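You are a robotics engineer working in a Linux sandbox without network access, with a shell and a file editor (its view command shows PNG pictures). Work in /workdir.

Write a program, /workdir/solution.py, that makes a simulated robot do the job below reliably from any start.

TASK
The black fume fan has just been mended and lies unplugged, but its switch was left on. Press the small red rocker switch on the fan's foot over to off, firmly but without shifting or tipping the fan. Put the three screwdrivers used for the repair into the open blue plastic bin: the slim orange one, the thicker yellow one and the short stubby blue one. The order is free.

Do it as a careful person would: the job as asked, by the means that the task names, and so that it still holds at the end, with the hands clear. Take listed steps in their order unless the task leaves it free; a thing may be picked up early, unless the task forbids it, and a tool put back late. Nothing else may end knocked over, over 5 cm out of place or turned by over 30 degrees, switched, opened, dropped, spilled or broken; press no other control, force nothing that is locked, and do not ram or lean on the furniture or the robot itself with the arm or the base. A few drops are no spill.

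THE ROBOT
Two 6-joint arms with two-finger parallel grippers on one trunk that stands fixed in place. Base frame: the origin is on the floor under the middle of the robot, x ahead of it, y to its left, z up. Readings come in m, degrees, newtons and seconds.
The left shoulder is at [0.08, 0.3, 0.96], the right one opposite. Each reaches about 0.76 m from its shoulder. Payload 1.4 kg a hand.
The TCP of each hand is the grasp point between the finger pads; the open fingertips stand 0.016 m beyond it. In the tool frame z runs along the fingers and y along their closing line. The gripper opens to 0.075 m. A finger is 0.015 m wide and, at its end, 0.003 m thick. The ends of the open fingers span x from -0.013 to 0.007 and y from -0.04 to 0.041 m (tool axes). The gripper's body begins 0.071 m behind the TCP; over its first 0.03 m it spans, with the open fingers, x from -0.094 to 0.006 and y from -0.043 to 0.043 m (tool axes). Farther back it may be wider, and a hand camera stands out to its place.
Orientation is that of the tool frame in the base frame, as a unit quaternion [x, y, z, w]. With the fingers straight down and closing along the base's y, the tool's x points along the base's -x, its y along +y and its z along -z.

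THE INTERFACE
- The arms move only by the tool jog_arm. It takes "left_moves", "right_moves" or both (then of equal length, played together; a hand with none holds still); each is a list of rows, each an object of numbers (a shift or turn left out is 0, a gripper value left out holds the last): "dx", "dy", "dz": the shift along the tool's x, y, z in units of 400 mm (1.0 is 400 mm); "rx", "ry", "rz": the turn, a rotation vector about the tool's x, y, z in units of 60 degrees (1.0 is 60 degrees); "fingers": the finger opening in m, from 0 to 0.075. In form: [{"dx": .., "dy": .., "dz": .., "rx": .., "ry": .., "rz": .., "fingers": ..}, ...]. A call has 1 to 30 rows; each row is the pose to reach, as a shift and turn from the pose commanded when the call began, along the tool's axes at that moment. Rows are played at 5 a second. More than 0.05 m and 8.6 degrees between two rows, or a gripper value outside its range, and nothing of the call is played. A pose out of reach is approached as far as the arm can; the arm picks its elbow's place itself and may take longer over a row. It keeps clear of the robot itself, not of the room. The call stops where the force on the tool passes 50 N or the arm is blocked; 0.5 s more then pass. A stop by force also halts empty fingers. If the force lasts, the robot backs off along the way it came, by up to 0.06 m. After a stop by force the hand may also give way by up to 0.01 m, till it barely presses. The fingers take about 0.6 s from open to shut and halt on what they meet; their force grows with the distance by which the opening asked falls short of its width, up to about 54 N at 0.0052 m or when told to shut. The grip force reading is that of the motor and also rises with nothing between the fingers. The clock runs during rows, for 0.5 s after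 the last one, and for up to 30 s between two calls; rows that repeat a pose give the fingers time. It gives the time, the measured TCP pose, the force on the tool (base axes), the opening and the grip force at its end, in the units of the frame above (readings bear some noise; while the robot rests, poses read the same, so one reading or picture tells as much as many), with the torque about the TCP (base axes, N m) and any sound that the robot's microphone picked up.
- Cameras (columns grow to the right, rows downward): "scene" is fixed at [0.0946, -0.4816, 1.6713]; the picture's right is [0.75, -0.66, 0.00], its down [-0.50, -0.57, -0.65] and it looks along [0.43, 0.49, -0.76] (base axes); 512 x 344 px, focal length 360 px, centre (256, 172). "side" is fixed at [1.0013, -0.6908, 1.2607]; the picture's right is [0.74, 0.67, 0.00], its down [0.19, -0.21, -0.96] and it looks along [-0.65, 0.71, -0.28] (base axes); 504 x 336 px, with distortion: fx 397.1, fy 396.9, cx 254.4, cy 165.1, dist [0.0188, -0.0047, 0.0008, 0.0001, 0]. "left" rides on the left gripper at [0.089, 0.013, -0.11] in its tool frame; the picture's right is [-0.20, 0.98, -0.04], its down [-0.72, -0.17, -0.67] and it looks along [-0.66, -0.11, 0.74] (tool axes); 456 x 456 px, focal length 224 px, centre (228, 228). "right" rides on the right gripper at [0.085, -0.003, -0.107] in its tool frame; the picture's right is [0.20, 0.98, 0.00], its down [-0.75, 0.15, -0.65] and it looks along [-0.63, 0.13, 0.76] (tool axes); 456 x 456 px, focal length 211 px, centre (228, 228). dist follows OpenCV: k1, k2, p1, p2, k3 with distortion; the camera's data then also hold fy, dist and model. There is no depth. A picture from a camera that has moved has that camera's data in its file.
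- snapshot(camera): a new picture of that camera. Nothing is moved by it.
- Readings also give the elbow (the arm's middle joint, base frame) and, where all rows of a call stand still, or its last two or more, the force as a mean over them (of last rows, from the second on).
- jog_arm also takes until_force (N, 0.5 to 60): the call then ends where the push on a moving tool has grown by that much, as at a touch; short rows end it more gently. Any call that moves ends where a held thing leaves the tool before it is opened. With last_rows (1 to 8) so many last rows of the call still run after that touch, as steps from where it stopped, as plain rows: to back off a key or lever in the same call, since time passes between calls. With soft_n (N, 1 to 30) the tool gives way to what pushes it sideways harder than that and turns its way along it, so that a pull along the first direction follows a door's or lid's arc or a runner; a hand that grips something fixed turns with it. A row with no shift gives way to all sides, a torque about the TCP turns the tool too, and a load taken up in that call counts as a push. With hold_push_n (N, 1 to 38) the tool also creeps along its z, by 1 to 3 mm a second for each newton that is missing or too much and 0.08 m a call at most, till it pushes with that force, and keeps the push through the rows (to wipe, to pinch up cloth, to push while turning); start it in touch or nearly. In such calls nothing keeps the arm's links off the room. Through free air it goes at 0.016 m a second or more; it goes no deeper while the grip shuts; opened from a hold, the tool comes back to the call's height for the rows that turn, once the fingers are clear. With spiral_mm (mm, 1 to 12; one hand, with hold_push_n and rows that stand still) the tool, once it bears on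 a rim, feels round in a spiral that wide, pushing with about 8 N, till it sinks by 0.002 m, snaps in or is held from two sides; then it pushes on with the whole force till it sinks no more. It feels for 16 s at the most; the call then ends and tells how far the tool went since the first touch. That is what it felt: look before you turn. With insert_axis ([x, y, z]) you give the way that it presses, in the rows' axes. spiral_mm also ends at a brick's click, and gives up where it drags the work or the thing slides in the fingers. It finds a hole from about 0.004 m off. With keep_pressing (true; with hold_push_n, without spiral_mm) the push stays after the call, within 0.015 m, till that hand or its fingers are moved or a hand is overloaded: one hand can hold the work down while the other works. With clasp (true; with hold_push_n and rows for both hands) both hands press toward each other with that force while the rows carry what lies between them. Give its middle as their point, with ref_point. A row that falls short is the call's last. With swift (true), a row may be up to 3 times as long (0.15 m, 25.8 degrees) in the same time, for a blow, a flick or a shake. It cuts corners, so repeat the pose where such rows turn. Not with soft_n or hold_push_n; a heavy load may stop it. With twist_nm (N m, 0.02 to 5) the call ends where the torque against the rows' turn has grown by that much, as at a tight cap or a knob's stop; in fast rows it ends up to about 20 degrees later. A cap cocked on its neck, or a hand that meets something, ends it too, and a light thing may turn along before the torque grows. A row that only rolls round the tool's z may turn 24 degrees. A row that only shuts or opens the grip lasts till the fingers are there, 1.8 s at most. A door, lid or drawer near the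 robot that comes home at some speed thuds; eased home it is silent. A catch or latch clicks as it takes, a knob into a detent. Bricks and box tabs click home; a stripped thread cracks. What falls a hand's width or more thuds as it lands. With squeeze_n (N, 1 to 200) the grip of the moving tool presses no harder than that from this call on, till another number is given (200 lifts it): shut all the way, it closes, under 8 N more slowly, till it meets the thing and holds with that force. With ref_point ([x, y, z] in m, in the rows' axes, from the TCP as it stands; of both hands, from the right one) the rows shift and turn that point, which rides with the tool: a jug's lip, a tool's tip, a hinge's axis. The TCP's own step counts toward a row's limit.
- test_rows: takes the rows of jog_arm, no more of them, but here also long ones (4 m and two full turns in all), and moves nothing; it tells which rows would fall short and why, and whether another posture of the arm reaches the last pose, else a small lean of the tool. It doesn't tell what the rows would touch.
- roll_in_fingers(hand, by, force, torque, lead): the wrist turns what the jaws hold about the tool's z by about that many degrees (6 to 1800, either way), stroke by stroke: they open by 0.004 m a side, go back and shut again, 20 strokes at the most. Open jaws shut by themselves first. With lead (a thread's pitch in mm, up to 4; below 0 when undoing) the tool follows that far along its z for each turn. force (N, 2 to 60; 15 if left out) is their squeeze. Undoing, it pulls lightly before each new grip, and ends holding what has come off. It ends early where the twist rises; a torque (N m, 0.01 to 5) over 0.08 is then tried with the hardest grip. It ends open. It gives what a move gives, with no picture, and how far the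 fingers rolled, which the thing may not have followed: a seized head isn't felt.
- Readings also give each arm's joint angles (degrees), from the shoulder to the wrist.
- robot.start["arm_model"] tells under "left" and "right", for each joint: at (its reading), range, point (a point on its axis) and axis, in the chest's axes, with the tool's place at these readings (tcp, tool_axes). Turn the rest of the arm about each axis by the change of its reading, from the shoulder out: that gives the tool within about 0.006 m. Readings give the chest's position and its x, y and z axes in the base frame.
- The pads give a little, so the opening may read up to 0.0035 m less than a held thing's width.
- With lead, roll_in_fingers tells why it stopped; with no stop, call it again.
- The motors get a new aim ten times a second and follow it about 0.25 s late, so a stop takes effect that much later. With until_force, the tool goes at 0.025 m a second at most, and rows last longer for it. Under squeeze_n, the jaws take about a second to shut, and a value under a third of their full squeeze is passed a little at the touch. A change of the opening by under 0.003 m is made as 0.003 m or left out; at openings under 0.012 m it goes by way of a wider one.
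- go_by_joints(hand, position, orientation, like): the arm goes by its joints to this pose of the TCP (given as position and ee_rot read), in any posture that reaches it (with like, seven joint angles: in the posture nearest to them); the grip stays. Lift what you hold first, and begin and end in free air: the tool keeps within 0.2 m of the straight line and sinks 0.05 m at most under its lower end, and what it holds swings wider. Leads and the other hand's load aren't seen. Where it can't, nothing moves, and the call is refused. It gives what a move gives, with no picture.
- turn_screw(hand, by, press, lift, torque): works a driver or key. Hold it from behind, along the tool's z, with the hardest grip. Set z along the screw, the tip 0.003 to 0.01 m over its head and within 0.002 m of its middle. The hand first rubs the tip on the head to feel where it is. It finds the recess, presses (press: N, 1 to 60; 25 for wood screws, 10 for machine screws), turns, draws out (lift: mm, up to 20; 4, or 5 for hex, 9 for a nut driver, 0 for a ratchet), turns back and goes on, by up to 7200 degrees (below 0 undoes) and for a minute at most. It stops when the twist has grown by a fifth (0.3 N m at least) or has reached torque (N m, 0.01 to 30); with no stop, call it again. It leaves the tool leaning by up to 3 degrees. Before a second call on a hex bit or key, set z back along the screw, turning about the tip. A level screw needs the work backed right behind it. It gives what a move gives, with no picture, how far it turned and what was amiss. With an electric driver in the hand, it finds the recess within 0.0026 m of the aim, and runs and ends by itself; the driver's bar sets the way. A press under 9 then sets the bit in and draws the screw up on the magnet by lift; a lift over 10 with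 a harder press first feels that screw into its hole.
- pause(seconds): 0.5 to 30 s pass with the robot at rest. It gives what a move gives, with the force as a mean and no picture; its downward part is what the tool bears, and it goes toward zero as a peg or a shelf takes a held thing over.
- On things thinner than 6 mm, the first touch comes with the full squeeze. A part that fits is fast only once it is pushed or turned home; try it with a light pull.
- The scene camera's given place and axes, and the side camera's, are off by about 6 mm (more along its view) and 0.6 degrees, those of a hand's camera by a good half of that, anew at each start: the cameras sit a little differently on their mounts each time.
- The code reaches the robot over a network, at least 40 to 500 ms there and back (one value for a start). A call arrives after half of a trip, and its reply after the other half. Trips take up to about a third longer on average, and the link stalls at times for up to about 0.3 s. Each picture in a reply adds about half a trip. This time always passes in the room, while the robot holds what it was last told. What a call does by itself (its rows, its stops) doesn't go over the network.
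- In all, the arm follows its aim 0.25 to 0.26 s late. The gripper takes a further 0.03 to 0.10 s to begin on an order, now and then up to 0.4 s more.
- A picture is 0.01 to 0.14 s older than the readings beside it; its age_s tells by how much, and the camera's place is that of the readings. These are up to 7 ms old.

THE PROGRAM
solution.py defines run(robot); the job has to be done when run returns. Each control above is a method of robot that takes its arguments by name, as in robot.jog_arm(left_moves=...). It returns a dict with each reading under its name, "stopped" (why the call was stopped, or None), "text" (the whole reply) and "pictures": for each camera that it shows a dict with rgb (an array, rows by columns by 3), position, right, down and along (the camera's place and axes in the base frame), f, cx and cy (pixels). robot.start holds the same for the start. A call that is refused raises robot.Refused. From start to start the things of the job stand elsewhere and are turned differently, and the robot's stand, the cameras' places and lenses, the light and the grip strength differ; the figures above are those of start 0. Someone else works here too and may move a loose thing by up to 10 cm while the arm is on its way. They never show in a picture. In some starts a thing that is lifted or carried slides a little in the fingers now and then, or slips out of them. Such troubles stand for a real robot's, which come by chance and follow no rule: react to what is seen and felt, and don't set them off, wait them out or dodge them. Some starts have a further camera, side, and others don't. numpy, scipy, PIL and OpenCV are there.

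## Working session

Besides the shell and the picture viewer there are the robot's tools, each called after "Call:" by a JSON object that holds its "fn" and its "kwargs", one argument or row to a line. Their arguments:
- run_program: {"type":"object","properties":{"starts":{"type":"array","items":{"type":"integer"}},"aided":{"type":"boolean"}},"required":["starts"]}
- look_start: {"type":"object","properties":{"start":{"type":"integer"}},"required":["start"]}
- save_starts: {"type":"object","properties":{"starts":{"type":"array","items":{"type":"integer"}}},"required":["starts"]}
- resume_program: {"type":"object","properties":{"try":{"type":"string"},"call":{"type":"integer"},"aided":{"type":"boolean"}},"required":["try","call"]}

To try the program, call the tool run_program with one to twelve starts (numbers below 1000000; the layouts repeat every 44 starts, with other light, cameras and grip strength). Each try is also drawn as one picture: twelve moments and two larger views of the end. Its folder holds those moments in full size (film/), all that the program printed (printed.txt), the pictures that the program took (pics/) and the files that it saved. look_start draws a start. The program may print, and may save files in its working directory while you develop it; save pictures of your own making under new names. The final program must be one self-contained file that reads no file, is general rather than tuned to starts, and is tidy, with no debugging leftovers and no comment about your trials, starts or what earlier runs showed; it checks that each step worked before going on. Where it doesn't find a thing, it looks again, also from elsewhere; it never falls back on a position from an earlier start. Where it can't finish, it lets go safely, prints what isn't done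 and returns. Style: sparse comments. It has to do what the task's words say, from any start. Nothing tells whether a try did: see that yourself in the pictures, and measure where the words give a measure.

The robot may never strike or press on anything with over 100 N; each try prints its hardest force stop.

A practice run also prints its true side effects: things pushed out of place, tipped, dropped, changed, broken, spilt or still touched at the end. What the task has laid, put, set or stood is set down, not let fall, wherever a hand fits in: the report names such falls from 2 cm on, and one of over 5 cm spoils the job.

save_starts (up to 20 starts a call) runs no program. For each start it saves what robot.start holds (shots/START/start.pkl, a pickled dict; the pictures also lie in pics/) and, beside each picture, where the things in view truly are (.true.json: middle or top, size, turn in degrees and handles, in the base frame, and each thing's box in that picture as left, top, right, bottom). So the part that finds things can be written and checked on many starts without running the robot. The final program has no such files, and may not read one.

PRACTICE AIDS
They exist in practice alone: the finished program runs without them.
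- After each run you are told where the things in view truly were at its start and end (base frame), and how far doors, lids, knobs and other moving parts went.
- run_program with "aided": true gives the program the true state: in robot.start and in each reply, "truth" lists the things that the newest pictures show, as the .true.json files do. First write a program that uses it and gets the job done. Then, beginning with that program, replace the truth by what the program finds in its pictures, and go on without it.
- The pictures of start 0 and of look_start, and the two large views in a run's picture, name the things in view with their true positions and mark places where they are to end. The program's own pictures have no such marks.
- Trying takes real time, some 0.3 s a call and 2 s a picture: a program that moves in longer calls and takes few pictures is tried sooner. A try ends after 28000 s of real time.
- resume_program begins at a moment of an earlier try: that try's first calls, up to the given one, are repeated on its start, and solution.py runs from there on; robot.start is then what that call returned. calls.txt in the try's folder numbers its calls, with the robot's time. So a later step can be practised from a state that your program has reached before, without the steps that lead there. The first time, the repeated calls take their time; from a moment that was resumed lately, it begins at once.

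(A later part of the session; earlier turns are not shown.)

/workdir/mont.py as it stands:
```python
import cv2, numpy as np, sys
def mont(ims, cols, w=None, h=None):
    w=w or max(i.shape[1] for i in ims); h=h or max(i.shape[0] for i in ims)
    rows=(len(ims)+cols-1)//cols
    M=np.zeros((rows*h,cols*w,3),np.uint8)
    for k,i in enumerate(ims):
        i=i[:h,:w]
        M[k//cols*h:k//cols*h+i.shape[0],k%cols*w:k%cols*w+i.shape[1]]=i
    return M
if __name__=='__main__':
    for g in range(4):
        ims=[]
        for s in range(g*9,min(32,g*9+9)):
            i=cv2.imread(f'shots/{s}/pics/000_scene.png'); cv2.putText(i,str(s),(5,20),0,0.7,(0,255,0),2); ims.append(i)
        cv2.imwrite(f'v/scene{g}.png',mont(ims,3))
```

View /workdir/runs/023_start28/film.png

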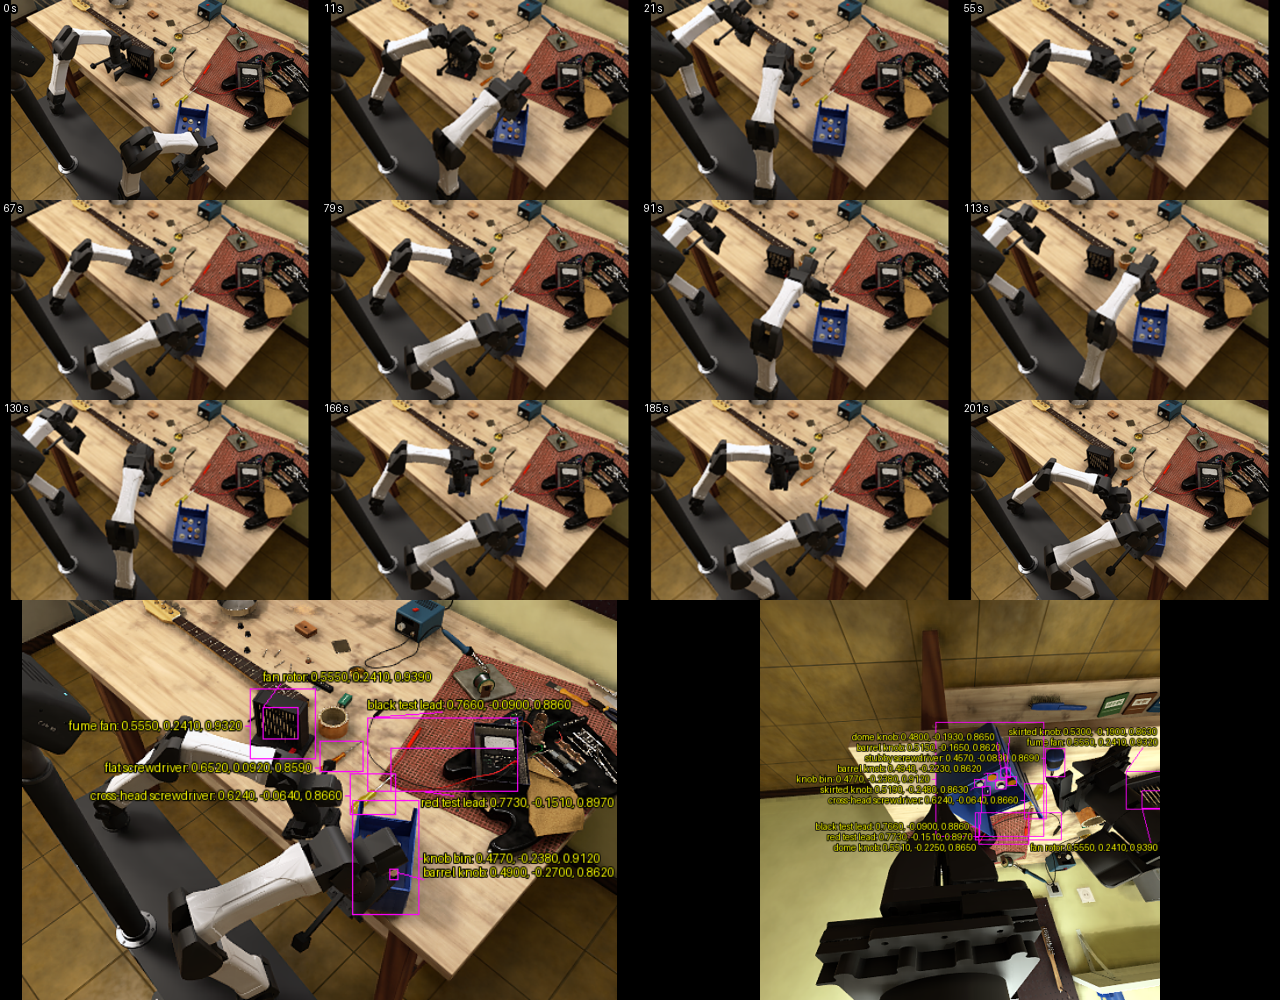

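```bash
cd /workdir && cat src/a_geometry.py src/b_views.py src/c_calibrate.py
```

```text
"""Switch the fume fan off and put the three screwdrivers into the blue bin."""
import copy
from contextlib import suppress
from dataclasses import dataclass, field
from functools import partial
from itertools import combinations, product
from operator import itemgetter

import cv2
import numpy as np
from scipy import ndimage
from scipy.interpolate import interp1d
from scipy.optimize import least_squares
from scipy.spatial.transform import Rotation as Rot

rad = np.radians
rng = np.random.default_rng(0)
UP = np.array([0.0, 0.0, 1.0])


class Failed(Exception):
    """A step could not be carried out."""


# ---------------------------------------------------------------- geometry

def norm(v):
    return np.linalg.norm(v, axis=-1)


def unit(v):
    v = np.asarray(v, float)
    return v / np.maximum(norm(v), 1e-12)[..., None]


def wrap(angle):
    return (angle + np.pi) % (2 * np.pi) - np.pi


def level(angle):
    """Horizontal unit vector with this heading."""
    return vector(np.cos(angle), np.sin(angle), 0)


def bearing(v):
    return np.arctan2(v[..., 1], v[..., 0])


def ramp(value, zero, one):
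    return np.clip((value - zero) / (one - zero), 0, 1)


def short(value, wanted, scale):
    """The cost of a value that falls short of what is wanted."""
    return (np.maximum(wanted - value, 0) / scale) ** 2


def vector(*parts):
    return np.stack(np.broadcast_arrays(*parts), -1).astype(float)


def grid(*axes):
    return np.stack(np.meshgrid(*axes, indexing="ij"), -1).reshape(-1, len(axes)).astype(float)


def wire(corners, spacing=0.017):
    """Points round a closed polygon."""
    corners = np.array(corners, float)
    return np.vstack([np.linspace(a, b, int(norm(b - a) / spacing) + 1, endpoint=False)
                      for a, b in zip(corners, np.roll(corners, -1, 0))])


def turn(axis, angle):
    angle = np.asarray(angle, float)
    i, j = (axis + 1) % 3, (axis + 2) % 3
    R = np.zeros(angle.shape + (3, 3))
    R[..., axis, axis] = 1
    R[..., i, i] = R[..., j, j] = np.cos(angle)
    R[..., j, i] = np.sin(angle)
    R[..., i, j] = -np.sin(angle)
    return R


def tool_frame(heading, pitch=0.0, lean=0.0):
    """Fingers down with the camera behind them, then pitched forward and leant to the left."""
    return turn(2, heading) @ turn(0, lean) @ turn(1, np.pi - np.asarray(pitch))


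def carried(p, R, points):
    """Tool-frame points in the base frame, for one pose or many."""
    return p[..., None, :] + points @ np.swapaxes(R, -1, -2)


@dataclass
class Box:
    """An upright box: the middle of its underside, its heading and its length, width and height."""
    foot: np.ndarray
    yaw: float
    size: np.ndarray

    @property
    def frame(self):
        return self.foot, turn(2, self.yaw)

    def point(self, shares):
        return self.foot + (np.asarray(shares) * self.size) @ turn(2, self.yaw).T

    def corners(self):
        return carried(*self.frame, grid((-0.5, 0.5), (-0.5, 0.5), (0, 1)) * self.size[..., None, :])

    def grown(self, margin):
        return Box(self.foot - margin * UP, self.yaw, self.size + 2 * margin)

    def local(self, points):
        return (points - self.foot) @ turn(2, self.yaw)

    def distance(self, points):
        half = np.asarray(self.size) / 2
        d = np.abs(self.local(points) - UP * half[2]) - half
        return norm(np.maximum(d, 0)) + np.minimum(d.max(-1), 0)


class Kinematics:
    """Closed-form model of one arm. Joints: heading, shoulder, elbow, wrist pitch, wrist lean, roll."""

    def __init__(self, model, chest):
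        base, shoulder, _, elbow, wrist, lean, roll = np.array(model["point"]) + chest
        axes, at = np.array(model["axis"]), rad(model["at"])
        centre = roll + axes[6] * ((lean - roll) @ axes[6])
        self.base = np.array([base[0], base[1], shoulder[2]])
        self.offset = np.hypot(*(shoulder - base)[:2])
        self.upper, self.fore, self.neck = norm(elbow - shoulder), norm(wrist - elbow), norm(centre - wrist)
        self.tool = np.array(model["tool_axes"]) @ (np.array(model["tcp"]) + chest - centre)
        self.straight = at[3] - np.arccos(unit(elbow - shoulder) @ unit(wrist - elbow))
        limits = np.array(model["range"], float)[[0, 1, 3, 4, 5, 6]]
        limits[0] = -100, 100
        limits[4] -= limits[4].mean()
        self.low, self.high = rad(limits).T
        self.errors = np.zeros(7)  # offsets of the six joints, and the hand's droop at the wrist

    def with_errors(self, errors):
        other = copy.copy(self)
        other.errors = np.array(errors)
        return other

    def chain(self, q):
        """Elbow, wrist, TCP and tool axes at these joint readings."""
        q = q + self.errors[:6]
        out = level(q[..., 0])

        def link(length, slope):
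            return length * (out * np.sin(slope)[..., None] + UP * np.cos(slope)[..., None])

        slope = q[..., 1:4].sum(-1)
        elbow = self.base + self.offset * out + link(self.upper, q[..., 1])
        wrist = elbow + link(self.fore, q[..., 1] + q[..., 2] - self.straight)
        R = turn(2, q[..., 0]) @ turn(1, slope + self.errors[6]) @ turn(0, q[..., 4]) @ turn(2, q[..., 5])
        return elbow, wrist, wrist + link(self.neck, slope) + R @ self.tool, R

    def pose(self, q):
        return self.chain(q)[2:]

    def solve(self, p, R):
        """Joint readings for TCP poses, and the slack to the arm's limits (below 0: out of reach)."""
        w = p - R @ self.tool - self.base
        heading = bearing(w)
        M = turn(2, -heading) @ R
        slope = np.arctan2(M[..., 0, 2], M[..., 2, 2]) % (2 * np.pi) - self.errors[6]
        r = norm(w[..., :2]) - self.offset - self.neck * np.sin(slope)
        z = w[..., 2] - self.neck * np.cos(slope)
        span = np.hypot(r, z)
        cosine = (span ** 2 - self.upper ** 2 - self.fore ** 2) / (2 * self.upper * self.fore)
        bend = np.arccos(np.clip(cosine, -1, 1))
        shoulder = np.arctan2(r, z) - np.arctan2(self.fore * np.sin(bend), self.upper + self.fore * np.cos(bend))
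        elbow = bend + self.straight
        lean, roll = np.arcsin(np.clip(-M[..., 1, 2], -1, 1)), np.arctan2(M[..., 1, 0], M[..., 1, 1])
        q = np.stack([heading, shoulder, elbow, slope - shoulder - elbow, lean, roll], -1) - self.errors[:6]
        joint_slack = np.minimum(q - self.low, self.high - q).min(-1) - rad(2)
        return q, np.minimum(0.3 * joint_slack, self.upper + self.fore - span - 0.001)

    def solve_leaning(self, p, R):
        """Like solve, but the fingers swing outward where the wrist can't bend down far enough."""
        for _ in range(4):
            q = self.solve(p, R)[0]
            over = np.maximum(q[..., 3] - self.high[3] + rad(6), 0)
            R = turn(2, q[..., 0]) @ turn(1, -over) @ turn(2, -q[..., 0]) @ R
        return self.solve(p, R)


def search(cost, ranges, count=600, rounds=8, seed=None):
    """Random search in shrinking steps; cost takes one array for each range. Gives the best values and their cost."""
    low, high = np.array(ranges, float).T
    best, costs = np.empty((0, len(low))), np.empty(0)
    for k in range(-3, rounds):
        x = rng.uniform(low, high, (count, len(low)))
        if k == -1 and seed is not None:
            x = np.clip(seed + (x - (low + high) / 2) * 0.1, low, high)
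        if k >= 0:
            x = np.clip(rng.choice(best, count) + rng.normal(size=x.shape) * (high - low) * 0.15 * 0.68 ** k, low, high)
        best, costs = np.vstack([best, x]), np.r_[costs, cost(*x.T)]
        order = np.argsort(costs)[:count // (12 + 4 * max(k, 0))]
        best, costs = best[order], costs[order]
    return best[0], costs[0]


# ---------------------------------------------------------------- the hand's shape

def hand_parts(opening):
    """Convex pieces of the gripper, as corner points in the tool frame."""
    finger = np.array([(x, y, z) for z, far, thick in ((0.016, -0.001, 0.003), (-0.046, -0.06, 0.022),
                                                       (-0.062, -0.066, 0.022))
                       for x in (0.007, far) for y in (0, thick)])
    fingers = [(finger + (0, opening / 2, 0)) * (1, side, 1) for side in (1, -1)]
    plate = grid((-0.094, 0.006), (-0.043, 0.043), (-0.06, -0.085))
    motor = np.vstack([level(np.arange(8) * np.pi / 4) * 0.033 + (-0.044, 0, z) for z in (-0.085, -0.19)])
    return fingers + [plate, motor]


# ---------------------------------------------------------------- pictures

class View:
    """One picture with the best known pose of its camera."""

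    def __init__(self, picture):
        self.f, self.centre = picture["f"], np.array([picture["cx"], picture["cy"]]) - 0.5
        self.rgb = np.ascontiguousarray(picture["rgb"], dtype=np.uint8)
        if picture.get("dist") is not None:
            ideal = np.array([[self.f, 0, self.centre[0]], [0, self.f, self.centre[1]], [0, 0, 1]])
            lens = ideal.copy()
            lens[1, 1] = picture.get("fy", self.f)
            self.rgb = cv2.undistort(self.rgb, lens, np.array(picture["dist"], float), None, ideal)
        self.eye = np.array(picture["position"], float)
        self.axes = Rot.from_matrix(np.array([picture[k] for k in ("right", "down", "along")], float).T).as_matrix()
        self.hidden = np.zeros(self.rgb.shape[:2], np.uint8)
        self.log = np.log(cv2.GaussianBlur(self.rgb.astype(np.float32), (0, 0), 0.6) + 10)
        self.arm = self.joints = None

    def project(self, points):
        X = (points - self.eye) @ self.axes
        return X[..., :2] / np.maximum(X[..., 2:], 0.004) * self.f + self.centre

    def rays(self, pixels):
        flat = (np.asarray(pixels, float) - self.centre) / self.f
        return unit(np.concatenate([flat, np.ones_like(flat[..., :1])], -1)) @ self.axes.T

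    def at_height(self, pixels, z):
        rays = self.rays(pixels)
        return self.eye + rays * ((z - self.eye[2]) / np.minimum(rays[..., 2], -1e-3))[..., None]

    def sample(self, image, points):
        u, v = np.moveaxis(self.project(points), -1, 0)
        if image.ndim == 2:
            return ndimage.map_coordinates(image, [v, u], output=float, order=1, mode="nearest")
        return np.stack([ndimage.map_coordinates(image[..., k], [v, u], output=float, order=1, mode="nearest")
                         for k in range(image.shape[2])], -1)

    def shows(self, points):
        uv = self.project(points)
        inside = ((uv > 1) & (uv < np.array(self.hidden.shape[::-1]) - 2)).all(-1)
        return inside & ((points - self.eye) @ self.axes[:, 2] > 0.02) & (self.sample(self.hidden, points) < 0.5)

    def outline(self, parts, grow=0):
        mask = np.zeros_like(self.hidden)
        for points in parts:
            if ((points - self.eye) @ self.axes[:, 2]).max() > 0.02:
                cv2.fillConvexPoly(mask, cv2.convexHull(np.rint(self.project(points)).astype(np.int32)), 1)
        return cv2.dilate(mask, disc(grow))

    def hide(self, spheres):
        centres, radii = spheres
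        depths = (centres - self.eye) @ self.axes[:, 2]
        for pixel, depth, radius in zip(np.rint(self.project(centres)).astype(int).tolist(), depths, radii):
            if depth > 0.1:
                cv2.circle(self.hidden, pixel, int(self.f * (radius + 0.02) / depth), 1, -1)

    def without(self, parts):
        """A copy in which these solids hide what they cover."""
        other = copy.copy(self)
        other.hidden = self.hidden | self.outline(parts, 2)
        return other

    def ride(self, arm, joints, opening):
        """Tie a hand camera's picture to its arm, and mask the gripper."""
        self.arm, self.joints, self.opening = arm, joints, opening
        self.eye, self.axes = arm.camera_pose(joints)
        self.tcp, self.tool = arm.real.pose(joints)
        self.hidden = self.outline([carried(self.tcp, self.tool, part) for part in hand_parts(opening)], 4)

    def classify(self, height):
        """Rate each pixel for the colours of the job, against the bench's own colour in this picture."""
        red, green, blue = np.moveaxis(self.log, -1, 0)
        tone = np.dstack([red - green, green - blue, self.log.max(-1)])
        spots = grid(np.arange(0.45, 0.8, 0.01), np.arange(-0.45, 0.45, 0.01), [height])
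        seen = self.sample(tone, spots[self.shows(spots)])
        wood = seen[((seen > (-0.1, 0.05, 4.5)) & (seen < (0.42, 0.75, 6))).all(-1)]
        self.tint = tone - np.median(np.vstack([wood] + [(0.15, 0.3, 5.3)] * 10), 0).astype(np.float32)
        redder, yellower, lighter = np.moveaxis(self.tint, -1, 0)
        self.colours = {
            "blue": ramp(0.6 * (blue - green) - 0.4 * yellower, 0.13, 0.25) * ramp(redder, 0.2, 0.05),
            "dark": ramp(lighter, -0.4, -0.8) * ramp(redder, 0.4, 0.2),
            "red": ramp(redder, 0.3, 0.7),
            "yellow": ramp(yellower, 0.1, 0.35) * ramp(redder, 0.38, 0.22) * ramp(lighter, -1.2, -0.8),
            "orange": ramp(redder, 0.12, 0.33) * ramp(redder - 0.3 * yellower, 1.1, 0.75) * ramp(yellower, -0.35, -0.15),
            "stubby": ramp(lighter + 1.5 * (redder + yellower), -0.6, -1.05),
            "wood": ramp(np.hypot(redder, 0.7 * yellower), 0.2, 0.13) * ramp(lighter, -0.9, -0.6),
        }
        self.colours["stubby"] = np.maximum(self.colours["stubby"], self.colours["blue"])


def disc(radius):
    return cv2.getStructuringElement(cv2.MORPH_ELLIPSE, (2 * radius + 1,) * 2)


def blobs(mask, least=1):
    """Pixel lists (column, row) of a mask's connected parts, largest first."""
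    _, labels, stats, _ = cv2.connectedComponentsWithStats(mask.astype(np.uint8))
    order = 1 + np.argsort(-stats[1:, 4])
    return [np.argwhere(labels == k)[:, ::-1] for k in order[:40] if stats[k, 4] >= least]


def signed_distance(mask):
    mask = mask.astype(np.uint8)
    inside, outside = (cv2.distanceTransform(m, cv2.DIST_L2, 5) for m in (mask, 1 - mask))
    return cv2.GaussianBlur(np.clip(np.where(mask, 0.5 - inside, outside - 0.5), -500, 500), (0, 0), 0.8)


# ---------------------------------------------------------------- calibration from the survey pictures

def centre_camera(arm, views):
    """Correct a hand camera's place on its bracket by the outline of the shut fingers."""
    view = views[0]
    light = np.max([v.rgb.max(-1) for v in views], 0).astype(np.float32)
    z = np.arange(-0.046, 0.013, 0.003)
    half = np.interp(z, (-0.0485, -0.013, 0.0156), (0.0215, 0.0065, 0.0013))
    rim = np.vstack([np.c_[0.005 + 0 * z, side * half, z] for side in (1, -1)] + [(0.005, 0, 0.0156)] * 4)
    dark, lit = (np.median(view.sample(light, carried(view.tcp, view.tool, grid([0.005], ys, zs))))
                 for ys, zs in (((-0.008, 0.008), z[:4]), ((-0.024, -0.02, 0.02, 0.024), z[-9:])))
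    distance = signed_distance(light < 0.6 * dark + 0.4 * lit)

    def misfit(shift):
        return np.r_[view.sample(distance, carried(view.tcp, view.tool, rim - shift)), shift / 0.002]

    arm.eye = arm.eye + least_squares(misfit, np.zeros(3), loss="soft_l1", x_scale=0.002, jac="3-point",
                                      bounds=(-0.008, 0.008)).x


def match_features(views):
    """Pairs of view numbers, and the two camera-frame rays of each matched feature."""
    sift, found, pairs, rays = cv2.SIFT_create(1200, contrastThreshold=0.012), {}, [], []
    for k, view in enumerate(views):
        free = 1 - cv2.dilate(view.hidden, disc(5))
        points, marks = sift.detectAndCompute(cv2.cvtColor(view.rgb, cv2.COLOR_RGB2GRAY), free)
        if len(points) > 2:
            found[k] = view.rays(cv2.KeyPoint_convert(points) - 0.25), np.sqrt(marks / marks.sum(1, keepdims=True))
    for i, j in combinations(found, 2):
        if norm(views[i].eye - views[j].eye) < 0.03:
            continue
        gap = np.sqrt(np.maximum(2 - 2 * found[i][1] @ found[j][1].T, 0))
        best, two = gap.argmin(1), np.partition(gap, 1, axis=1)
        a, b = found[i][0], found[j][0][best]
        good = (two[:, 0] < 0.8 * two[:, 1]) & (gap.argmin(0)[best] == np.arange(len(best)))
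        good &= np.abs(epipolar(views[j].eye - views[i].eye, a, b)[0]) < 0.15
        pairs.append(np.tile((i, j), (good.sum(), 1)))
        rays.append(np.stack([a[good] @ views[i].axes, b[good] @ views[j].axes], 1))
    return np.vstack(pairs), np.vstack(rays)


def epipolar(baseline, a, b):
    """The angle by which two rays miss each other, and its slopes by each camera's shift and turn."""
    na, nb = np.cross(baseline, a), np.cross(baseline, b)
    scale = np.hypot(norm(na), norm(nb))[:, None]
    shift, along = np.cross(a, b) / scale, unit(baseline)
    shift = shift - along * (shift * along).sum(-1, keepdims=True)
    return ((na * b / scale).sum(-1), np.c_[-shift, np.cross(nb, a) / scale], np.c_[shift, np.cross(b, na) / scale])


JOINT_SPREAD = rad([0.5, 0.6, 0.6, 1.5, 2.5, 3.0, 2.0])


def calibrate(arms, views):
    """Fit the arms' joint errors and the cameras' poses to matched features; gives the features' places."""
    pairs, rays = match_features(views)
    given = [(view.eye, view.axes) for view in views]
    spread = np.concatenate([JOINT_SPREAD] * len(arms)
                            + [np.repeat((0.0015, 0.004) if view.arm else (0.005, 0.008), 3) for view in views])
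    shared = len(JOINT_SPREAD) * len(arms)

    def poses(x):
        for arm, errors in zip(arms, np.split(x[:shared], len(arms))):
            arm.real = arm.ideal.with_errors(errors)
        eyes, axes = map(np.array, zip(*(v.arm.camera_pose(v.joints) if v.arm else g for v, g in zip(views, given))))
        own = x[shared:].reshape(-1, 6)
        return eyes + own[:, :3], Rot.from_rotvec(own[:, 3:]).as_matrix() @ axes

    x = np.zeros(len(spread))
    eyes, axes = poses(x)
    effect = np.array([np.c_[e - eyes, Rot.from_matrix(a @ axes.transpose(0, 2, 1)).as_rotvec()].ravel() / 1e-4
                       for e, a in map(poses, 1e-4 * np.eye(len(x)))]).T
    rows = np.arange(len(pairs))
    for scale in np.r_[np.geomspace(0.05, 0.002, 16), [0.002] * 10]:
        eyes, axes = poses(x)
        a, b = np.einsum("nkij,nkj->kni", axes[pairs], rays)
        baseline = eyes[pairs[:, 1]] - eyes[pairs[:, 0]]
        slopes = np.zeros((len(pairs), len(views), 6))
        miss, slopes[rows, pairs[:, 0]], slopes[rows, pairs[:, 1]] = epipolar(baseline, a, b)
        A = slopes.reshape(len(pairs), -1) @ effect
        weight = 1 / (scale * (1 + (miss / scale / 2) ** 2)) ** 2
        x -= np.linalg.solve(A.T @ (A * weight[:, None]) + np.diag(spread ** -2), A.T @ (weight * miss) + x / spread ** 2)
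    for view, eye, frame in zip(views, *poses(x)):
        view.eye, view.axes = eye, frame
    cosine = (a * b).sum(1)
    depth = ((baseline * a).sum(1) - cosine * (baseline * b).sum(1)) / (1 - cosine ** 2 + 1e-9)
    return (eyes[pairs[:, 0]] + depth[:, None] * a)[(np.abs(miss) < 0.004) & (depth > 0) & (cosine < 0.99)]


def bench_height(points):
    near = points[(points[:, 0] > 0.35) & (points[:, 0] < 1.05) & (np.abs(points[:, 1]) < 0.65), 2]
    heights = np.arange(0.6, 1.0, 0.0005)
    votes = np.exp(-0.5 * ((near - heights[:, None]) / 0.004) ** 2).sum(1)
    return heights[votes.argmax()]
```

```bash
cd /workdir && cat src/d_world.py src/e_find.py
```

```text
# ---------------------------------------------------------------- what is on the bench

SHAFT_RADIUS, KNOB_RADIUS = 0.003, 0.012
BIN_FLOOR, BIN_LEDGE, BIN_FRONT = 0.004, 0.005, 0.6


@dataclass(frozen=True)
class Kind:
    """A screwdriver's usual length, the radii along its handle, and shares of the length from the butt."""
    name: str
    length: float
    radii: tuple
    collar: float
    grip: tuple

    @property
    def radius(self):
        return max(self.radii)

    def width(self, share):
        return 2 * np.interp(share, np.linspace(0.007 / self.length, self.collar, 7), self.radii, right=SHAFT_RADIUS)


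KINDS = (Kind("stubby", 0.089, (0.0165, 0.0165, 0.0165, 0.0155, 0.014, 0.012, 0.0125), 0.58, (0.22, 0.28)),
         Kind("yellow", 0.163, (0.011, 0.013, 0.013, 0.0125, 0.0115, 0.009, 0.0095), 0.54, (0.15, 0.31)),
         Kind("orange", 0.156, (0.0085, 0.0095, 0.009, 0.008, 0.007, 0.0055, 0.007), 0.57, (0.15, 0.33)))


@dataclass
class Driver:
    """A screwdriver's butt and the way it points; both may be arrays of candidates."""
    kind: Kind
    butt: np.ndarray
    axis: np.ndarray
    length: float

    @classmethod
    def lying(cls, kind, handle, yaw, length):
        return cls(kind, handle - level(yaw) * np.asarray(length / 4)[..., None], level(yaw), length)

    def at(self, shares):
        return self.butt[..., None, :] + self.axis[..., None, :] * np.multiply.outer(self.length, shares)[..., None]

    @property
    def handle(self):
        return self.at([0.25])[..., 0, :]

    def spheres(self):
        """Seven spheres for the handle and five for the shaft."""
        kind = self.kind
        handle = np.linspace(kind.radii[0] / kind.length, kind.collar - kind.radii[-1] / kind.length, 7)
        return self.at(np.r_[handle, np.linspace(0.64, 1, 5)]), np.array(kind.radii + (SHAFT_RADIUS,) * 5)

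    def carried(self, p, R):
        return Driver(self.kind, p + np.einsum("...ij,...j->...i", R, self.butt),
                      np.einsum("...ij,...j->...i", R, self.axis), self.length)

    def relative(self, p, R):
        return Driver(self.kind, self.butt - p, self.axis, self.length).carried(0, np.swapaxes(R, -1, -2))

    def between_fingers(self):
        """In the tool frame: as the shutting fingers centre and straighten it."""
        gripped = -self.butt @ self.axis
        axis = unit(self.axis * (1, 0, 1))
        return Driver(self.kind, (self.butt + gripped * self.axis) * (1, 0, 1) - gripped * axis, axis, self.length)


def sphere_gap(a, b):
    """The least gap between two sets of spheres; the first may be many sets."""
    (centres, radii), (others, sizes) = a, b
    squares = (centres ** 2).sum(-1)[..., None] - 2 * centres @ others.T + (others ** 2).sum(-1)
    return ((np.sqrt(np.maximum(squares, 0)) - sizes).min(-1, initial=1) - radii).min(-1)


def joined(sets):
    sets = list(sets) or [(np.empty((0, 3)), np.empty(0))]
    return np.concatenate([s[0] for s in sets], -2), np.concatenate([s[1] for s in sets])


def fan_parts(fan):
    body = Box(fan.foot + 0.07 * fan.size[..., :1] * level(fan.yaw), fan.yaw, fan.size * (0.54, 0.86, 1))
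    return [Box(fan.foot, fan.yaw, fan.size * (1, 1, 0.13)), body]


@dataclass
class Bench:
    """The x axes of bin and fan point to the low front wall and into the grille; the bin's content is in its frame."""
    height: float  # as the cameras see it from above
    bin: Box
    fan: Box
    switch: np.ndarray
    felt: float = None  # the height as the working hand finds it
    wall: float = 0.003
    extent: np.ndarray = None
    bare: np.ndarray = None
    clutter: np.ndarray = None
    knobs: np.ndarray = None
    lying: dict = field(default_factory=dict)
    stowed: dict = field(default_factory=dict)

    def wall_gaps(self, points):
        """How far points are inside the bin's side walls, its back wall and its front wall."""
        x, y, _ = np.moveaxis(self.bin.local(points), -1, 0)
        length, width, _ = self.bin.size
        return np.array([width / 2 - np.abs(y), length / 2 - BIN_LEDGE + x, length / 2 - x]) - self.wall

    def bin_inside(self, points):
        return self.wall_gaps(points).min(0)

    def bin_sight(self, eye, points):
        """How far the lines from an eye to points in the bin keep inside its rim."""
        share = (self.height + self.bin.size[2] - points[..., 2:]) / (eye - points)[..., 2:]
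        return self.bin_inside(points + np.minimum(share, 1) * (eye - points))

    def pit_distance(self, points):
        """The distance to the bin's walls, with all that is outside them taken as solid up to the rim."""
        def edge(*gaps):
            return np.sqrt((np.maximum(gaps, 0) ** 2).sum(0)) + np.minimum(np.max(gaps, 0), 0)

        side, back, front = self.wall_gaps(points)
        above = points[..., 2] - self.height - self.bin.size[2]
        return np.min([edge(side, above, -front - 0.01), edge(back, above),
                       edge(front, above + (1 - BIN_FRONT) * self.bin.size[2])], 0)

    def solids(self):
        return [box.corners() for box in [self.bin] + fan_parts(self.fan)]

    def room(self, spheres, in_bin=False):
        """The least gap between spheres and the bin or the fan."""
        centres, radii = spheres
        if in_bin:
            return (self.pit_distance(centres) - radii).min(-1)
        return (np.min([box.distance(centres) for box in [self.bin] + fan_parts(self.fan)], 0) - radii).min(-1)

    def others(self, kind, near):
        """Spheres for the other screwdrivers, and for the clutter near a point."""
        clutter = self.clutter[np.argsort(norm(self.clutter - near))[:50]]
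        return joined([(clutter, np.full(len(clutter), 0.012))]
                      + [driver.spheres() for other, driver in self.lying.items() if other is not kind])

    def content(self):
        """Spheres for the knobs in the bin, and for the screwdrivers in it."""
        knobs = self.knobs, np.full(len(self.knobs), KNOB_RADIUS)
        return [(carried(*self.bin.frame, centres), radii)
                for centres, radii in (knobs, joined(driver.spheres() for driver in self.stowed.values()))]

    def note(self, driver):
        """Take down where a screwdriver lies; the bench under it counts as bare."""
        kind = driver.kind
        handle = vector(*driver.handle[:2], self.felt + 0.96 * kind.radius)
        self.lying[kind] = Driver.lying(kind, handle, bearing(driver.axis), driver.length)
        under = norm(plane(self.height)[..., None, :] - driver.spheres()[0]).min(-1) < 0.04
        self.bare = self.bare | (under & self.extent)
        return self.lying[kind]


# ---------------------------------------------------------------- finding things

CELL = 0.004
XS, YS = np.arange(0.28, 0.92, CELL), np.arange(-0.62, 0.62, CELL)
BOX_EDGES = np.array([(i, j) for i, j in combinations(range(8), 2) if i ^ j in (1, 2, 4)])


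def plane(z):
    return grid(XS, YS, [z]).reshape(len(XS), len(YS), 3)


def agreement(views, colour, points):
    """The share of the views that see this colour at each point."""
    seen = np.array([view.shows(points) for view in views])
    return (seen * [view.sample(view.colours[colour], points) for view in views]).sum(0) / (seen.sum(0) + 0.5)


def peaks(score, count, apart):
    tops = np.argwhere((score == ndimage.maximum_filter(score, int(apart / CELL))) & (score > 0.05))
    return [tuple(top) for top in tops[np.argsort(-score[tuple(tops.T)])[:count]]]


def covering(view, evidence):
    """A function that sums the evidence inside the outline of boxes, as an area at the boxes' distance."""
    rows = np.arange(1, len(evidence), 3, dtype=np.float32)
    sums = np.cumsum(cv2.blur(evidence * (1 - view.hidden), (1, 3))[1::3], 1)

    def area(boxes):
        u, v = np.moveaxis(np.concatenate([view.project(box.corners())[:, BOX_EDGES] for box in boxes], 1), -1, 0)
        used = np.flatnonzero((rows > v.min()) & (rows < v.max()))
        (u0, u1), (v0, v1) = (a.T.astype(np.float32)[..., None] for a in (u, v))
        share = (rows[used] - v0) / (v1 - v0 + 1e-4)
        column, missed = u0 + np.clip(share, 0, 1) * (u1 - u0), np.float32(1e7) * (np.abs(share - 0.5) > 0.5)
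        left, right = (column + missed).min(0), (column - missed).max(0)
        first, last = (ndimage.map_coordinates(sums, [used + 0 * edge, edge + 0.5], order=1, mode="nearest")
                       for edge in (left, np.maximum(left, right)))
        return (last - first).sum(-1) * 3 / view.f ** 2

    return area


def fit_box(views, evidence, seed, shift, yaws, sizes, parts=lambda box: [box]):
    """The upright box whose parts best cover the evidence, and the share of its outline that they fill."""
    views = [view for view in views if unit(seed + 0.06 * UP - view.eye) @ view.axes[:, 2] > 0.55]
    weights = np.array([norm(view.eye - seed) for view in views])
    found = [covering(view, evidence(view) - 0.5) for view in views]

    def box(dx, dy, yaw, *size):
        return Box(seed + vector(dx, dy, 0), yaw, vector(*size))

    def total(areas, *x):
        boxes = parts(box(*x))
        return sum((weight * area(boxes) for weight, area in zip(weights, areas)), 0 * x[0])

    x, cost = search(lambda *x: -total(found, *x), [(-shift, shift)] * 2 + [yaws] + list(sizes), 150, 12)
    whole = total([covering(view, np.ones(view.hidden.shape)) for view in views], *x[:, None])[0]
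    return box(*x), 0.5 - cost / (whole + 1e-4)


def blue_hull(view, near):
    """The filled convex outline of the largest blue patch within a box's outline."""
    hull = np.zeros_like(view.hidden)
    mask = (view.colours["blue"] > 0.5) * view.outline([near.corners()]) * (1 - view.hidden)
    patches = blobs(cv2.morphologyEx(mask, cv2.MORPH_OPEN, disc(1)), 60)
    if patches:
        pixels = np.vstack([patch for patch in patches if len(patch) > 0.2 * len(patches[0])])
        cv2.fillConvexPoly(hull, cv2.convexHull(pixels.astype(np.int32)), 1)
    return hull.astype(float)


def front_marks(views, box):
    """How much of a label is seen on this end from outside, and of a cut-out from inside."""
    marks = [0]
    for view in views:
        outside = unit(view.eye - box.point((0.5, 0, 0.5))) @ level(box.yaw)
        points = box.point(grid([0.5], np.linspace(-0.3, 0.3, 9), np.linspace(0, 0.2, 4) + (0.25 if outside > 0 else 0.7)))
        if abs(outside) > 0.25:
            marks.extend(1 - view.sample(view.colours["blue"], points)[view.shows(points)])
    return np.mean(marks)


def find_bin(views, height):
    blue = ndimage.gaussian_filter(agreement(views, "blue", plane(height + 0.05)) ** 2, 0.03 / CELL)
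    sizes = (0.18, 0.25), (0.12, 0.16), (0.095, 0.14)
    for peak in peaks(blue, 2, 0.2):
        rough, _ = fit_box(views, lambda view: view.colours["blue"], plane(height)[peak], 0.05, rad([-100, 100]), sizes)
        box, filled = fit_box(views, lambda view: blue_hull(view, rough.grown(0.025)), rough.foot, 0.025,
                              rough.yaw + rad([-10, 10]), sizes)
        if filled > 0.75:
            ends = [Box(box.foot, box.yaw + half_turn, box.size) for half_turn in (0, np.pi)]
            for e in ends: e.dbg=[filled]+[front_marks(views, b) for b in ends]  #DEV
            return max(ends, key=lambda end: front_marks(views, end))
    raise Failed("the blue bin is not in sight")


def refit_bin(views, box, shift):
    """The bin's place and heading once more, near the known ones; its size stays."""
    return fit_box(views, lambda view: blue_hull(view, box.grown(shift)), box.foot, shift,
                   box.yaw + np.array([-6, 6]) * shift, np.c_[box.size, box.size])


def find_fan(views, height):
    """The fan and the middle of its switch."""
    dark = np.min([agreement(views, "dark", plane(height + z)) - agreement(views, "blue", plane(height + z))
                   for z in (0.02, 0.07, 0.12)], 0).clip(0)
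    for peak in peaks(ndimage.gaussian_filter(dark ** 2, 0.02 / CELL) * (XS < 0.78)[:, None], 3, 0.2):
        fan, filled = fit_box(views, lambda view: cv2.morphologyEx(view.colours["dark"], cv2.MORPH_CLOSE, disc(1)),
                              plane(height)[peak], 0.04, rad([-60, 60]),
                              ((0.08, 0.105), (0.135, 0.175), (0.13, 0.168)), fan_parts)
        switch = find_switch(views, fan.point((-0.38, -0.32, 0.18)), 0.022)
        if filled > 0.7 and switch is not None:
            return fan, switch
    raise Failed("the fan's switch is not in sight")


def red_patch(view, guess, within):
    """The pixels of the largest red patch near a point."""
    reach = within * view.f / max((guess - view.eye) @ view.axes[:, 2], 0.02)
    near = cv2.circle(np.zeros_like(view.hidden), np.rint(view.project(guess)).astype(int).tolist(), int(reach), 1, -1)
    redness = (view.rgb[..., 0].astype(float) - view.rgb[..., 1]) * view.colours["red"] * near
    if redness.max() < 25:
        return None
    return blobs(redness > 0.4 * redness.max())[0]


def find_switch(views, guess, within):
    patches = [(view, red_patch(view, guess, within)) for view in views if view.shows(guess[None])[0]]
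    lines = [(view.eye, view.rays(patch.mean(0))) for view, patch in patches if patch is not None]
    if len(lines) < 2:
        return None
    eyes, rays = map(np.array, zip(*lines))
    return least_squares(lambda p: np.r_[np.cross(p - eyes, rays).ravel(), 0.1 * (p - guess)], guess,
                         loss="soft_l1", f_scale=0.002).x


def fit_rocker(view, fan, guess, size=None):
    """The middle of the rocker's top, taken to be as high as the guess, its tilt (above 0: on) and its size."""
    patch = red_patch(view, guess, 0.033)
    if patch is None or len(patch) < 40:
        raise Failed("the switch is not where it was")
    usual, leeway = ((0.0165, 0.0095, 0.003), (0.005, 0.003, 0.0005)) if size is None else (size, 0.0002)
    ways = level(np.arange(24) * np.pi / 12)[:, :2].T
    seen = (patch @ ways).max(0) - 1.5

    def misfit(x):
        corners = carried(vector(*x[:2], guess[2]), turn(2, fan.yaw) @ turn(1, -x[2]),
                          grid((-0.5, 0.5), (-0.5, 0.5), (-1, 0)) * x[3:])
        extent = view.project(corners) @ ways
        excess = extent.max(0) - seen
        return np.r_[excess * ((excess < 0) | view.shows(corners)[extent.argmax(0)]), (x[3:] - usual) / leeway]

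    start = np.r_[view.at_height(patch.mean(0), guess[2])[:2], 0, usual]
    x = least_squares(misfit, start, x_scale=(1, 1, 100, 1, 1, 1)).x
    return vector(*x[:2], guess[2]), x[2], x[3:]


# Test marks round a handle's outline: the slice, the angle from the shaft's way, and the gap to the outline.
MARKS = np.vstack([grid(range(7), rad([-90, 90]), (-0.006, -0.002, 0.002, 0.006)),
                   grid([0], rad([145, 180, 215]), (-0.008, -0.003, 0.003, 0.01)),
                   grid([6], rad([-35, 35]), (-0.003, 0.003, 0.01))])


def handle_match(views, driver, surround=1):
    """How much better the handle's outline holds its colour than the ground around it does, from -1 to 1."""
    kind, axis = driver.kind, driver.axis[..., None, :]
    radii, (own, angle, gap) = np.array(kind.radii), MARKS.T
    own, ends = own.astype(int), 0.007 / kind.length
    centres = driver.at(np.linspace(ends, kind.collar - ends, 7))

    def stretched(v, factor):  # along the axis, so that the handle's slices become spheres
        return v + (factor - 1) * axis * (v * axis).sum(-1, keepdims=True)

    held = seen = wanted = 0
    for view in views:
        sight = stretched(centres - view.eye, radii[0] / 0.007)
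        rays, depths = unit(sight), norm(sight)
        side = unit(np.cross(rays, axis))
        outward = np.cos(angle)[:, None] * np.cross(side, rays)[..., own, :] + np.sin(angle)[:, None] * side[..., own, :]
        marks = sight[..., own, :] + outward * (radii[own] + gap)[:, None]
        apart = np.sqrt(np.abs(2 - 2 * unit(marks) @ np.swapaxes(rays, -1, -2))) * depths[..., None, :] - radii
        useful = (gap < 0) | (apart.min(-1) > 0.5 * gap)
        points = view.eye + stretched(marks, 0.007 / radii[0])
        shown = useful & view.shows(points)
        held, seen, wanted = held + shown * view.sample(view.colours[kind.name], points), seen + shown, wanted | useful
    colour = held / np.maximum(seen, 1)
    within, around = (colour[..., part].sum(-1) / np.maximum((seen[..., part] > 0).sum(-1), 0.7 * wanted[..., part].sum(-1))
                      for part in (gap < 0, gap > 0))
    return within - surround * around


def shaft_match(view, driver):
    """How clearly a thin line runs along the shaft, from 0 to 1."""
    side = unit(np.cross(driver.axis, driver.handle - view.eye))[..., None, :]
    lanes = np.array([driver.at(np.linspace(0.62, 0.96, 10)) + offset * side for offset in (-0.006, -0.001, 0.001, 0.006)])
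    left, *middle, right = view.sample(view.log, lanes)
    ridge = np.minimum(norm(middle - left), norm(middle - right)) - 0.5 * norm(left - right)
    shown = view.shows(lanes).all(0)
    return np.where(shown, np.tanh(np.maximum(ridge, 0) / 0.3).mean(0), 0.3).mean(-1)


def fit_driver(views, guess, shift, swing, lift=0, trusted=False):
    """The screwdriver near a guess that best fits the views; a trusted guess is changed as little as may be."""
    kind = guess.kind

    def driver(dx, dy, dz, swung, length):
        return Driver.lying(kind, guess.handle + vector(dx, dy, dz), bearing(guess.axis) + swung, length)

    def cost(dx, dy, dz, swung, length):
        tried = driver(dx, dy, dz, swung, length)
        oddness = (dx ** 2 + dy ** 2) / 0.04 ** 2 + (dz / 0.05) ** 2 if trusted else (dz / 0.03) ** 2
        shaft = np.mean([shaft_match(view, tried) for view in views], 0)
        return oddness + 2 * (length / kind.length - 1) ** 2 - handle_match(views, tried) - 0.3 * shaft

    lengths = (guess.length, guess.length) if trusted else (0.9 * kind.length, 1.1 * kind.length)
    return driver(*search(cost, [(-shift, shift)] * 2 + [(-lift, lift), (-swing, swing), lengths], 150, 10)[0])


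def sits_as_gripped(view, held):
    """Whether the hand's own picture still shows the handle where the fingers took it."""
    return handle_match([view], held.carried(view.tcp, view.tool), surround=0) > 0.55


def driver_candidates(views, bench, kind):
    """What looks like a screwdriver of this kind on the bench, each with a score."""
    views = [view.without(bench.solids()) for view in views]
    points = plane(bench.height + kind.radius)
    colour = agreement(views, kind.name, points)
    spots = ndimage.gaussian_filter(colour, 0.008 / CELL) - ndimage.gaussian_filter(colour, 0.03 / CELL)
    if kind.name == "stubby":
        spots *= ramp(ndimage.gaussian_filter(agreement(views, "blue", points), 0.012 / CELL), 0.03, 0.12)
    found = []
    for peak in peaks(spots * bench.extent, 5, 0.06):
        near = sorted((view for view in views if view.shows(points[peak][None])[0]),
                      key=lambda view: norm(view.eye - points[peak]) / view.f)[:5]
        if len(near) > 1:
            first = fit_driver(near, Driver.lying(kind, points[peak], 0, kind.length), 0.012, np.pi)
            for yaw in bearing(first.axis) + np.array([0, np.pi]):
                driver = fit_driver(near, Driver.lying(kind, first.handle, yaw, kind.length), 0.025, rad(25), 0.005)
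                found.append((likeness(near, driver), driver))
    return found


def likeness(views, driver):
    """How well handle and shaft fit when each picture may be off by a little, from 0 to 1."""
    shifts = grid(*[np.linspace(-0.006, 0.006, 7)] * 2, rad([-3, 0, 3]))
    tried = Driver.lying(driver.kind, driver.handle + shifts * (1, 1, 0), bearing(driver.axis) + shifts[:, 2], driver.length)
    score = np.mean([(0.7 * handle_match([view], tried) + 0.3 * shaft_match(view, tried)).max() for view in views])
    if driver.kind.name == "stubby":
        ends = tried.at([0, 0.1, 0.5, 0.6])
        score *= ramp(np.mean([view.sample(view.colours["blue"], ends) for view in views]), -0.2, 0.2)
    return score


def on_map(image, points):
    cells = np.moveaxis((points[..., :2] - (XS[0], YS[0])) / CELL, -1, 0)
    return ndimage.map_coordinates(image, cells, output=float, order=1)


def map_bench(views, bench):
    """Note the bench's extent, where it is bare, and spheres that stand for other things on it."""
    views = [view.without(bench.solids()) for view in views]
    wood = np.array([agreement(views, "wood", plane(bench.height + z)) for z in (0, 0.02, 0.04)])
    bench.bare = cv2.morphologyEx(np.uint8(wood[0] > 0.7), cv2.MORPH_OPEN, disc(3))
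    bench.extent = np.zeros_like(bench.bare)
    for patch in blobs(bench.bare)[:1]:
        cv2.fillConvexPoly(bench.extent, cv2.convexHull(patch.astype(np.int32)), 1)
    sheets = cv2.dilate(cv2.erode(np.uint8(wood[0] < 0.3), disc(17)), disc(28))
    spots = plane(bench.height)[::4, ::4][((wood.max(0) < 0.15) & (bench.extent > sheets))[::4, ::4]]
    spots = spots[(bench.bin.distance(spots) > 0.12) & (bench.fan.distance(spots) > 0.015)]
    bench.clutter = np.vstack([spots + 0.015 * UP, spots + 0.042 * UP])


def bin_plane(box, margin, z):
    """Points on a level plane in the bin, in its frame."""
    xs, ys = (np.arange(-half, half, CELL / 2) for half in box.size[:2] / 2 - margin)
    return grid(xs, ys, [z]).reshape(len(xs), len(ys), 3)


def colour_in_bin(views, box, kind):
    """The area in the bin that has the colour of this handle."""
    points = carried(*box.frame, bin_plane(box, 0.002, 0.025))
    masks = [view.shows(points) & (view.sample(view.colours[kind.name] - view.colours["blue"], points) > 0.5)
             for view in views]
    return max(cv2.morphologyEx(np.uint8(mask), cv2.MORPH_OPEN, disc(1)).sum() for mask in masks) * (CELL / 2) ** 2


def find_knobs(views, bench):
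    """The middles of the small things in the bin, in its frame."""
    local = bin_plane(bench.bin, 0.011, BIN_FLOOR + 0.01)
    points = carried(*bench.bin.frame, local)
    odd = seen = 0
    for view in views:
        shown = view.shows(points) & (bench.bin_sight(view.eye, points) > 0.002)
        tone = view.sample(view.log, points)
        contrast = norm(tone - ndimage.median_filter(tone, (21, 21, 1), mode="mirror"))
        odd += shown * np.maximum(1 - view.sample(view.colours["blue"], points), ramp(contrast, 0.2, 0.5))
        seen += shown
    score = ndimage.gaussian_filter(odd / np.maximum(seen, 1), 3)
    find_knobs.dbg = score  #DEV
    return local[(score > 0.25) & (score == ndimage.maximum_filter(score, 15))]
```

```bash
cd /workdir && cat ed.py build.py && grep -n "\.tint" src/*.py && cat dev.py | head -60
```

```text
def sub(f,*pairs):
    p='/workdir/src/'+f+'.py'; s=open(p).read()
    for a,b in zip(pairs[::2],pairs[1::2]):
        assert s.count(a)==1,(f,s.count(a),a); s=s.replace(a,b)
    open(p,'w').write(s)
def span(f,a,b,new):
    p='/workdir/src/'+f+'.py'; s=open(p).read(); i=s.index(a); j=s.index(b,i) if b else len(s)
    open(p,'w').write(s[:i]+new+s[j:])
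import glob,sys
s=''.join(open(f).read() for f in sorted(glob.glob('/workdir/src/*.py')))
if 'final' in sys.argv: s=''.join(l for l in s.splitlines(True) if '#DEV' not in l)
else: s+=open('/workdir/dev_tail.py').read()
compile(s,'solution.py','exec'); open('/workdir/solution.py','w').write(s); print(len(s.splitlines()),'lines')
src/b_views.py:93:        self.tint = tone - np.median(np.vstack([wood] + [(0.15, 0.3, 5.3)] * 10), 0).astype(np.float32)
src/b_views.py:94:        redder, yellower, lighter = np.moveaxis(self.tint, -1, 0)
import glob, pickle, sys, time
from common import load
from mont import mont
exec(''.join(open(f).read() for f in sorted(glob.glob('/workdir/src/*.py'))))
np.set_printoptions(precision=1,suppress=True,linewidth=200)
SURV={int(f.split('start')[1].split('/')[0]):f for f in glob.glob('/workdir/runs/007_*/log.pkl')}
def rd(r,h): return np.array(r[h+'_position']),Rot.from_quat(r[h+'_ee_rot']).as_matrix()
def show(ims,cols,name='v/a.png',gamma=1):
    M=mont([np.ascontiguousarray(i[...,::-1]) if i.ndim==3 else np.dstack([i]*3) for i in ims],cols)
    cv2.imwrite(name,((M/255.)**gamma*255).astype('uint8'))
def survey(f,cal=True):
    L=pickle.load(open(f,'rb')); st=L[0][1]
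    arms={h:Arm(h,st) for h in('left','right')}
    V=[]
    for t,r in L:
        if t=='snap':
            (h,p),=r['pictures'].items(); v=View(p); v.name=h
            if h in arms: a=arms[h]; a.read(r); v.ride(a,a.joints,a.opening)
            V.append(v)
    for a in arms.values():
        e=a.eye; centre_camera(a,[v for v in V if v.arm is a]); a.shift=a.eye-e
    for v in V:
        if v.arm: v.ride(v.arm,v.joints,v.opening)
    T={t['name']:t for _,r in L for t in r['truth']}
    X=calibrate(list(arms.values()),V) if cal else None
    return arms,V,T,X
NAMES=dict(stubby='stubby screwdriver',yellow='cross-head screwdriver',orange='flat screwdriver')
def truth_driver(k,T,h):
    t=T[NAMES[k.name]]; a=level(rad(t['yaw'])); L=t['size'][0]
    return Driver(k,np.r_[t['centre'][:2],h+k.radius]-a*L/2,a,L)
def truth_bench(T):
    b=T['knob bin']; f=T['fume fan']
    W=Bench(b['foot_top_z'][0],None,None,None); W.felt=W.height
    W.bin=Box(np.r_[b['centre'][:2],W.height],rad(b['yaw']-90),np.array(b['size'])[[1,0,2]])
    W.fan=Box(np.r_[f['centre'][:2],W.height],rad(f['yaw']+90),np.array(f['size'])[[1,0,2]])
    W.lying={k:truth_driver(k,T,W.height) for k in KINDS if NAMES[k.name] in T}
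    if 'fume fan switch' in T: W.switch=np.array(T['fume fan switch']['centre'])
    return W
def shot(s):
    d,T=load(s); arms={h:Arm(h,d) for h in('left','right')}
    return arms,truth_bench(T),T
dg=lambda *a: tuple(int(round(np.degrees(x))) for x in a)
import os
def cached(s):
    f=f'/workdir/cache/{s}.pkl'; os.makedirs('/workdir/cache',exist_ok=True)
    if not os.path.exists(f): pickle.dump(survey(SURV[s]),open(f,'wb'))
    return pickle.load(open(f,'rb'))
def crop(v,c,r,n=250,boxes=(),img=None,lines=(),gamma=.6):
    uv=v.project(c); k=n/2/(r*v.f/max((c-v.eye)@v.axes[:,2],.05)); sg=-1 if v.arm else 1
    A=np.array([[sg*k,0,n/2-sg*k*uv[0]],[0,sg*k,n/2-sg*k*uv[1]]])
    im=cv2.warpAffine(v.rgb if img is None else (np.dstack([img,img,np.maximum(img,v.hidden*.5)])*255).astype('uint8'),A,(n,n),flags=cv2.INTER_LINEAR)
    if img is None: im=((im/255.)**gamma*255).astype('uint8')
    pr=lambda P:(v.project(P)@A[:,:2].T+A[:,2]).round().astype(np.int32)
    for b,col in zip(boxes,[(0,255,0),(255,0,0),(255,255,0)]):
        cv2.polylines(im,list(pr(b.corners())[BOX_EDGES]),False,col)
    for l,col in zip(lines,[(0,255,0),(255,0,255),(0,255,255)]*3): cv2.polylines(im,[pr(l)],False,col)
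    return im
KN={k.name:k for k in KINDS}
def unplain(o):
    if isinstance(o,tuple) and len(o)==3 and isinstance(o[0],str) and o[0]=='@':
```

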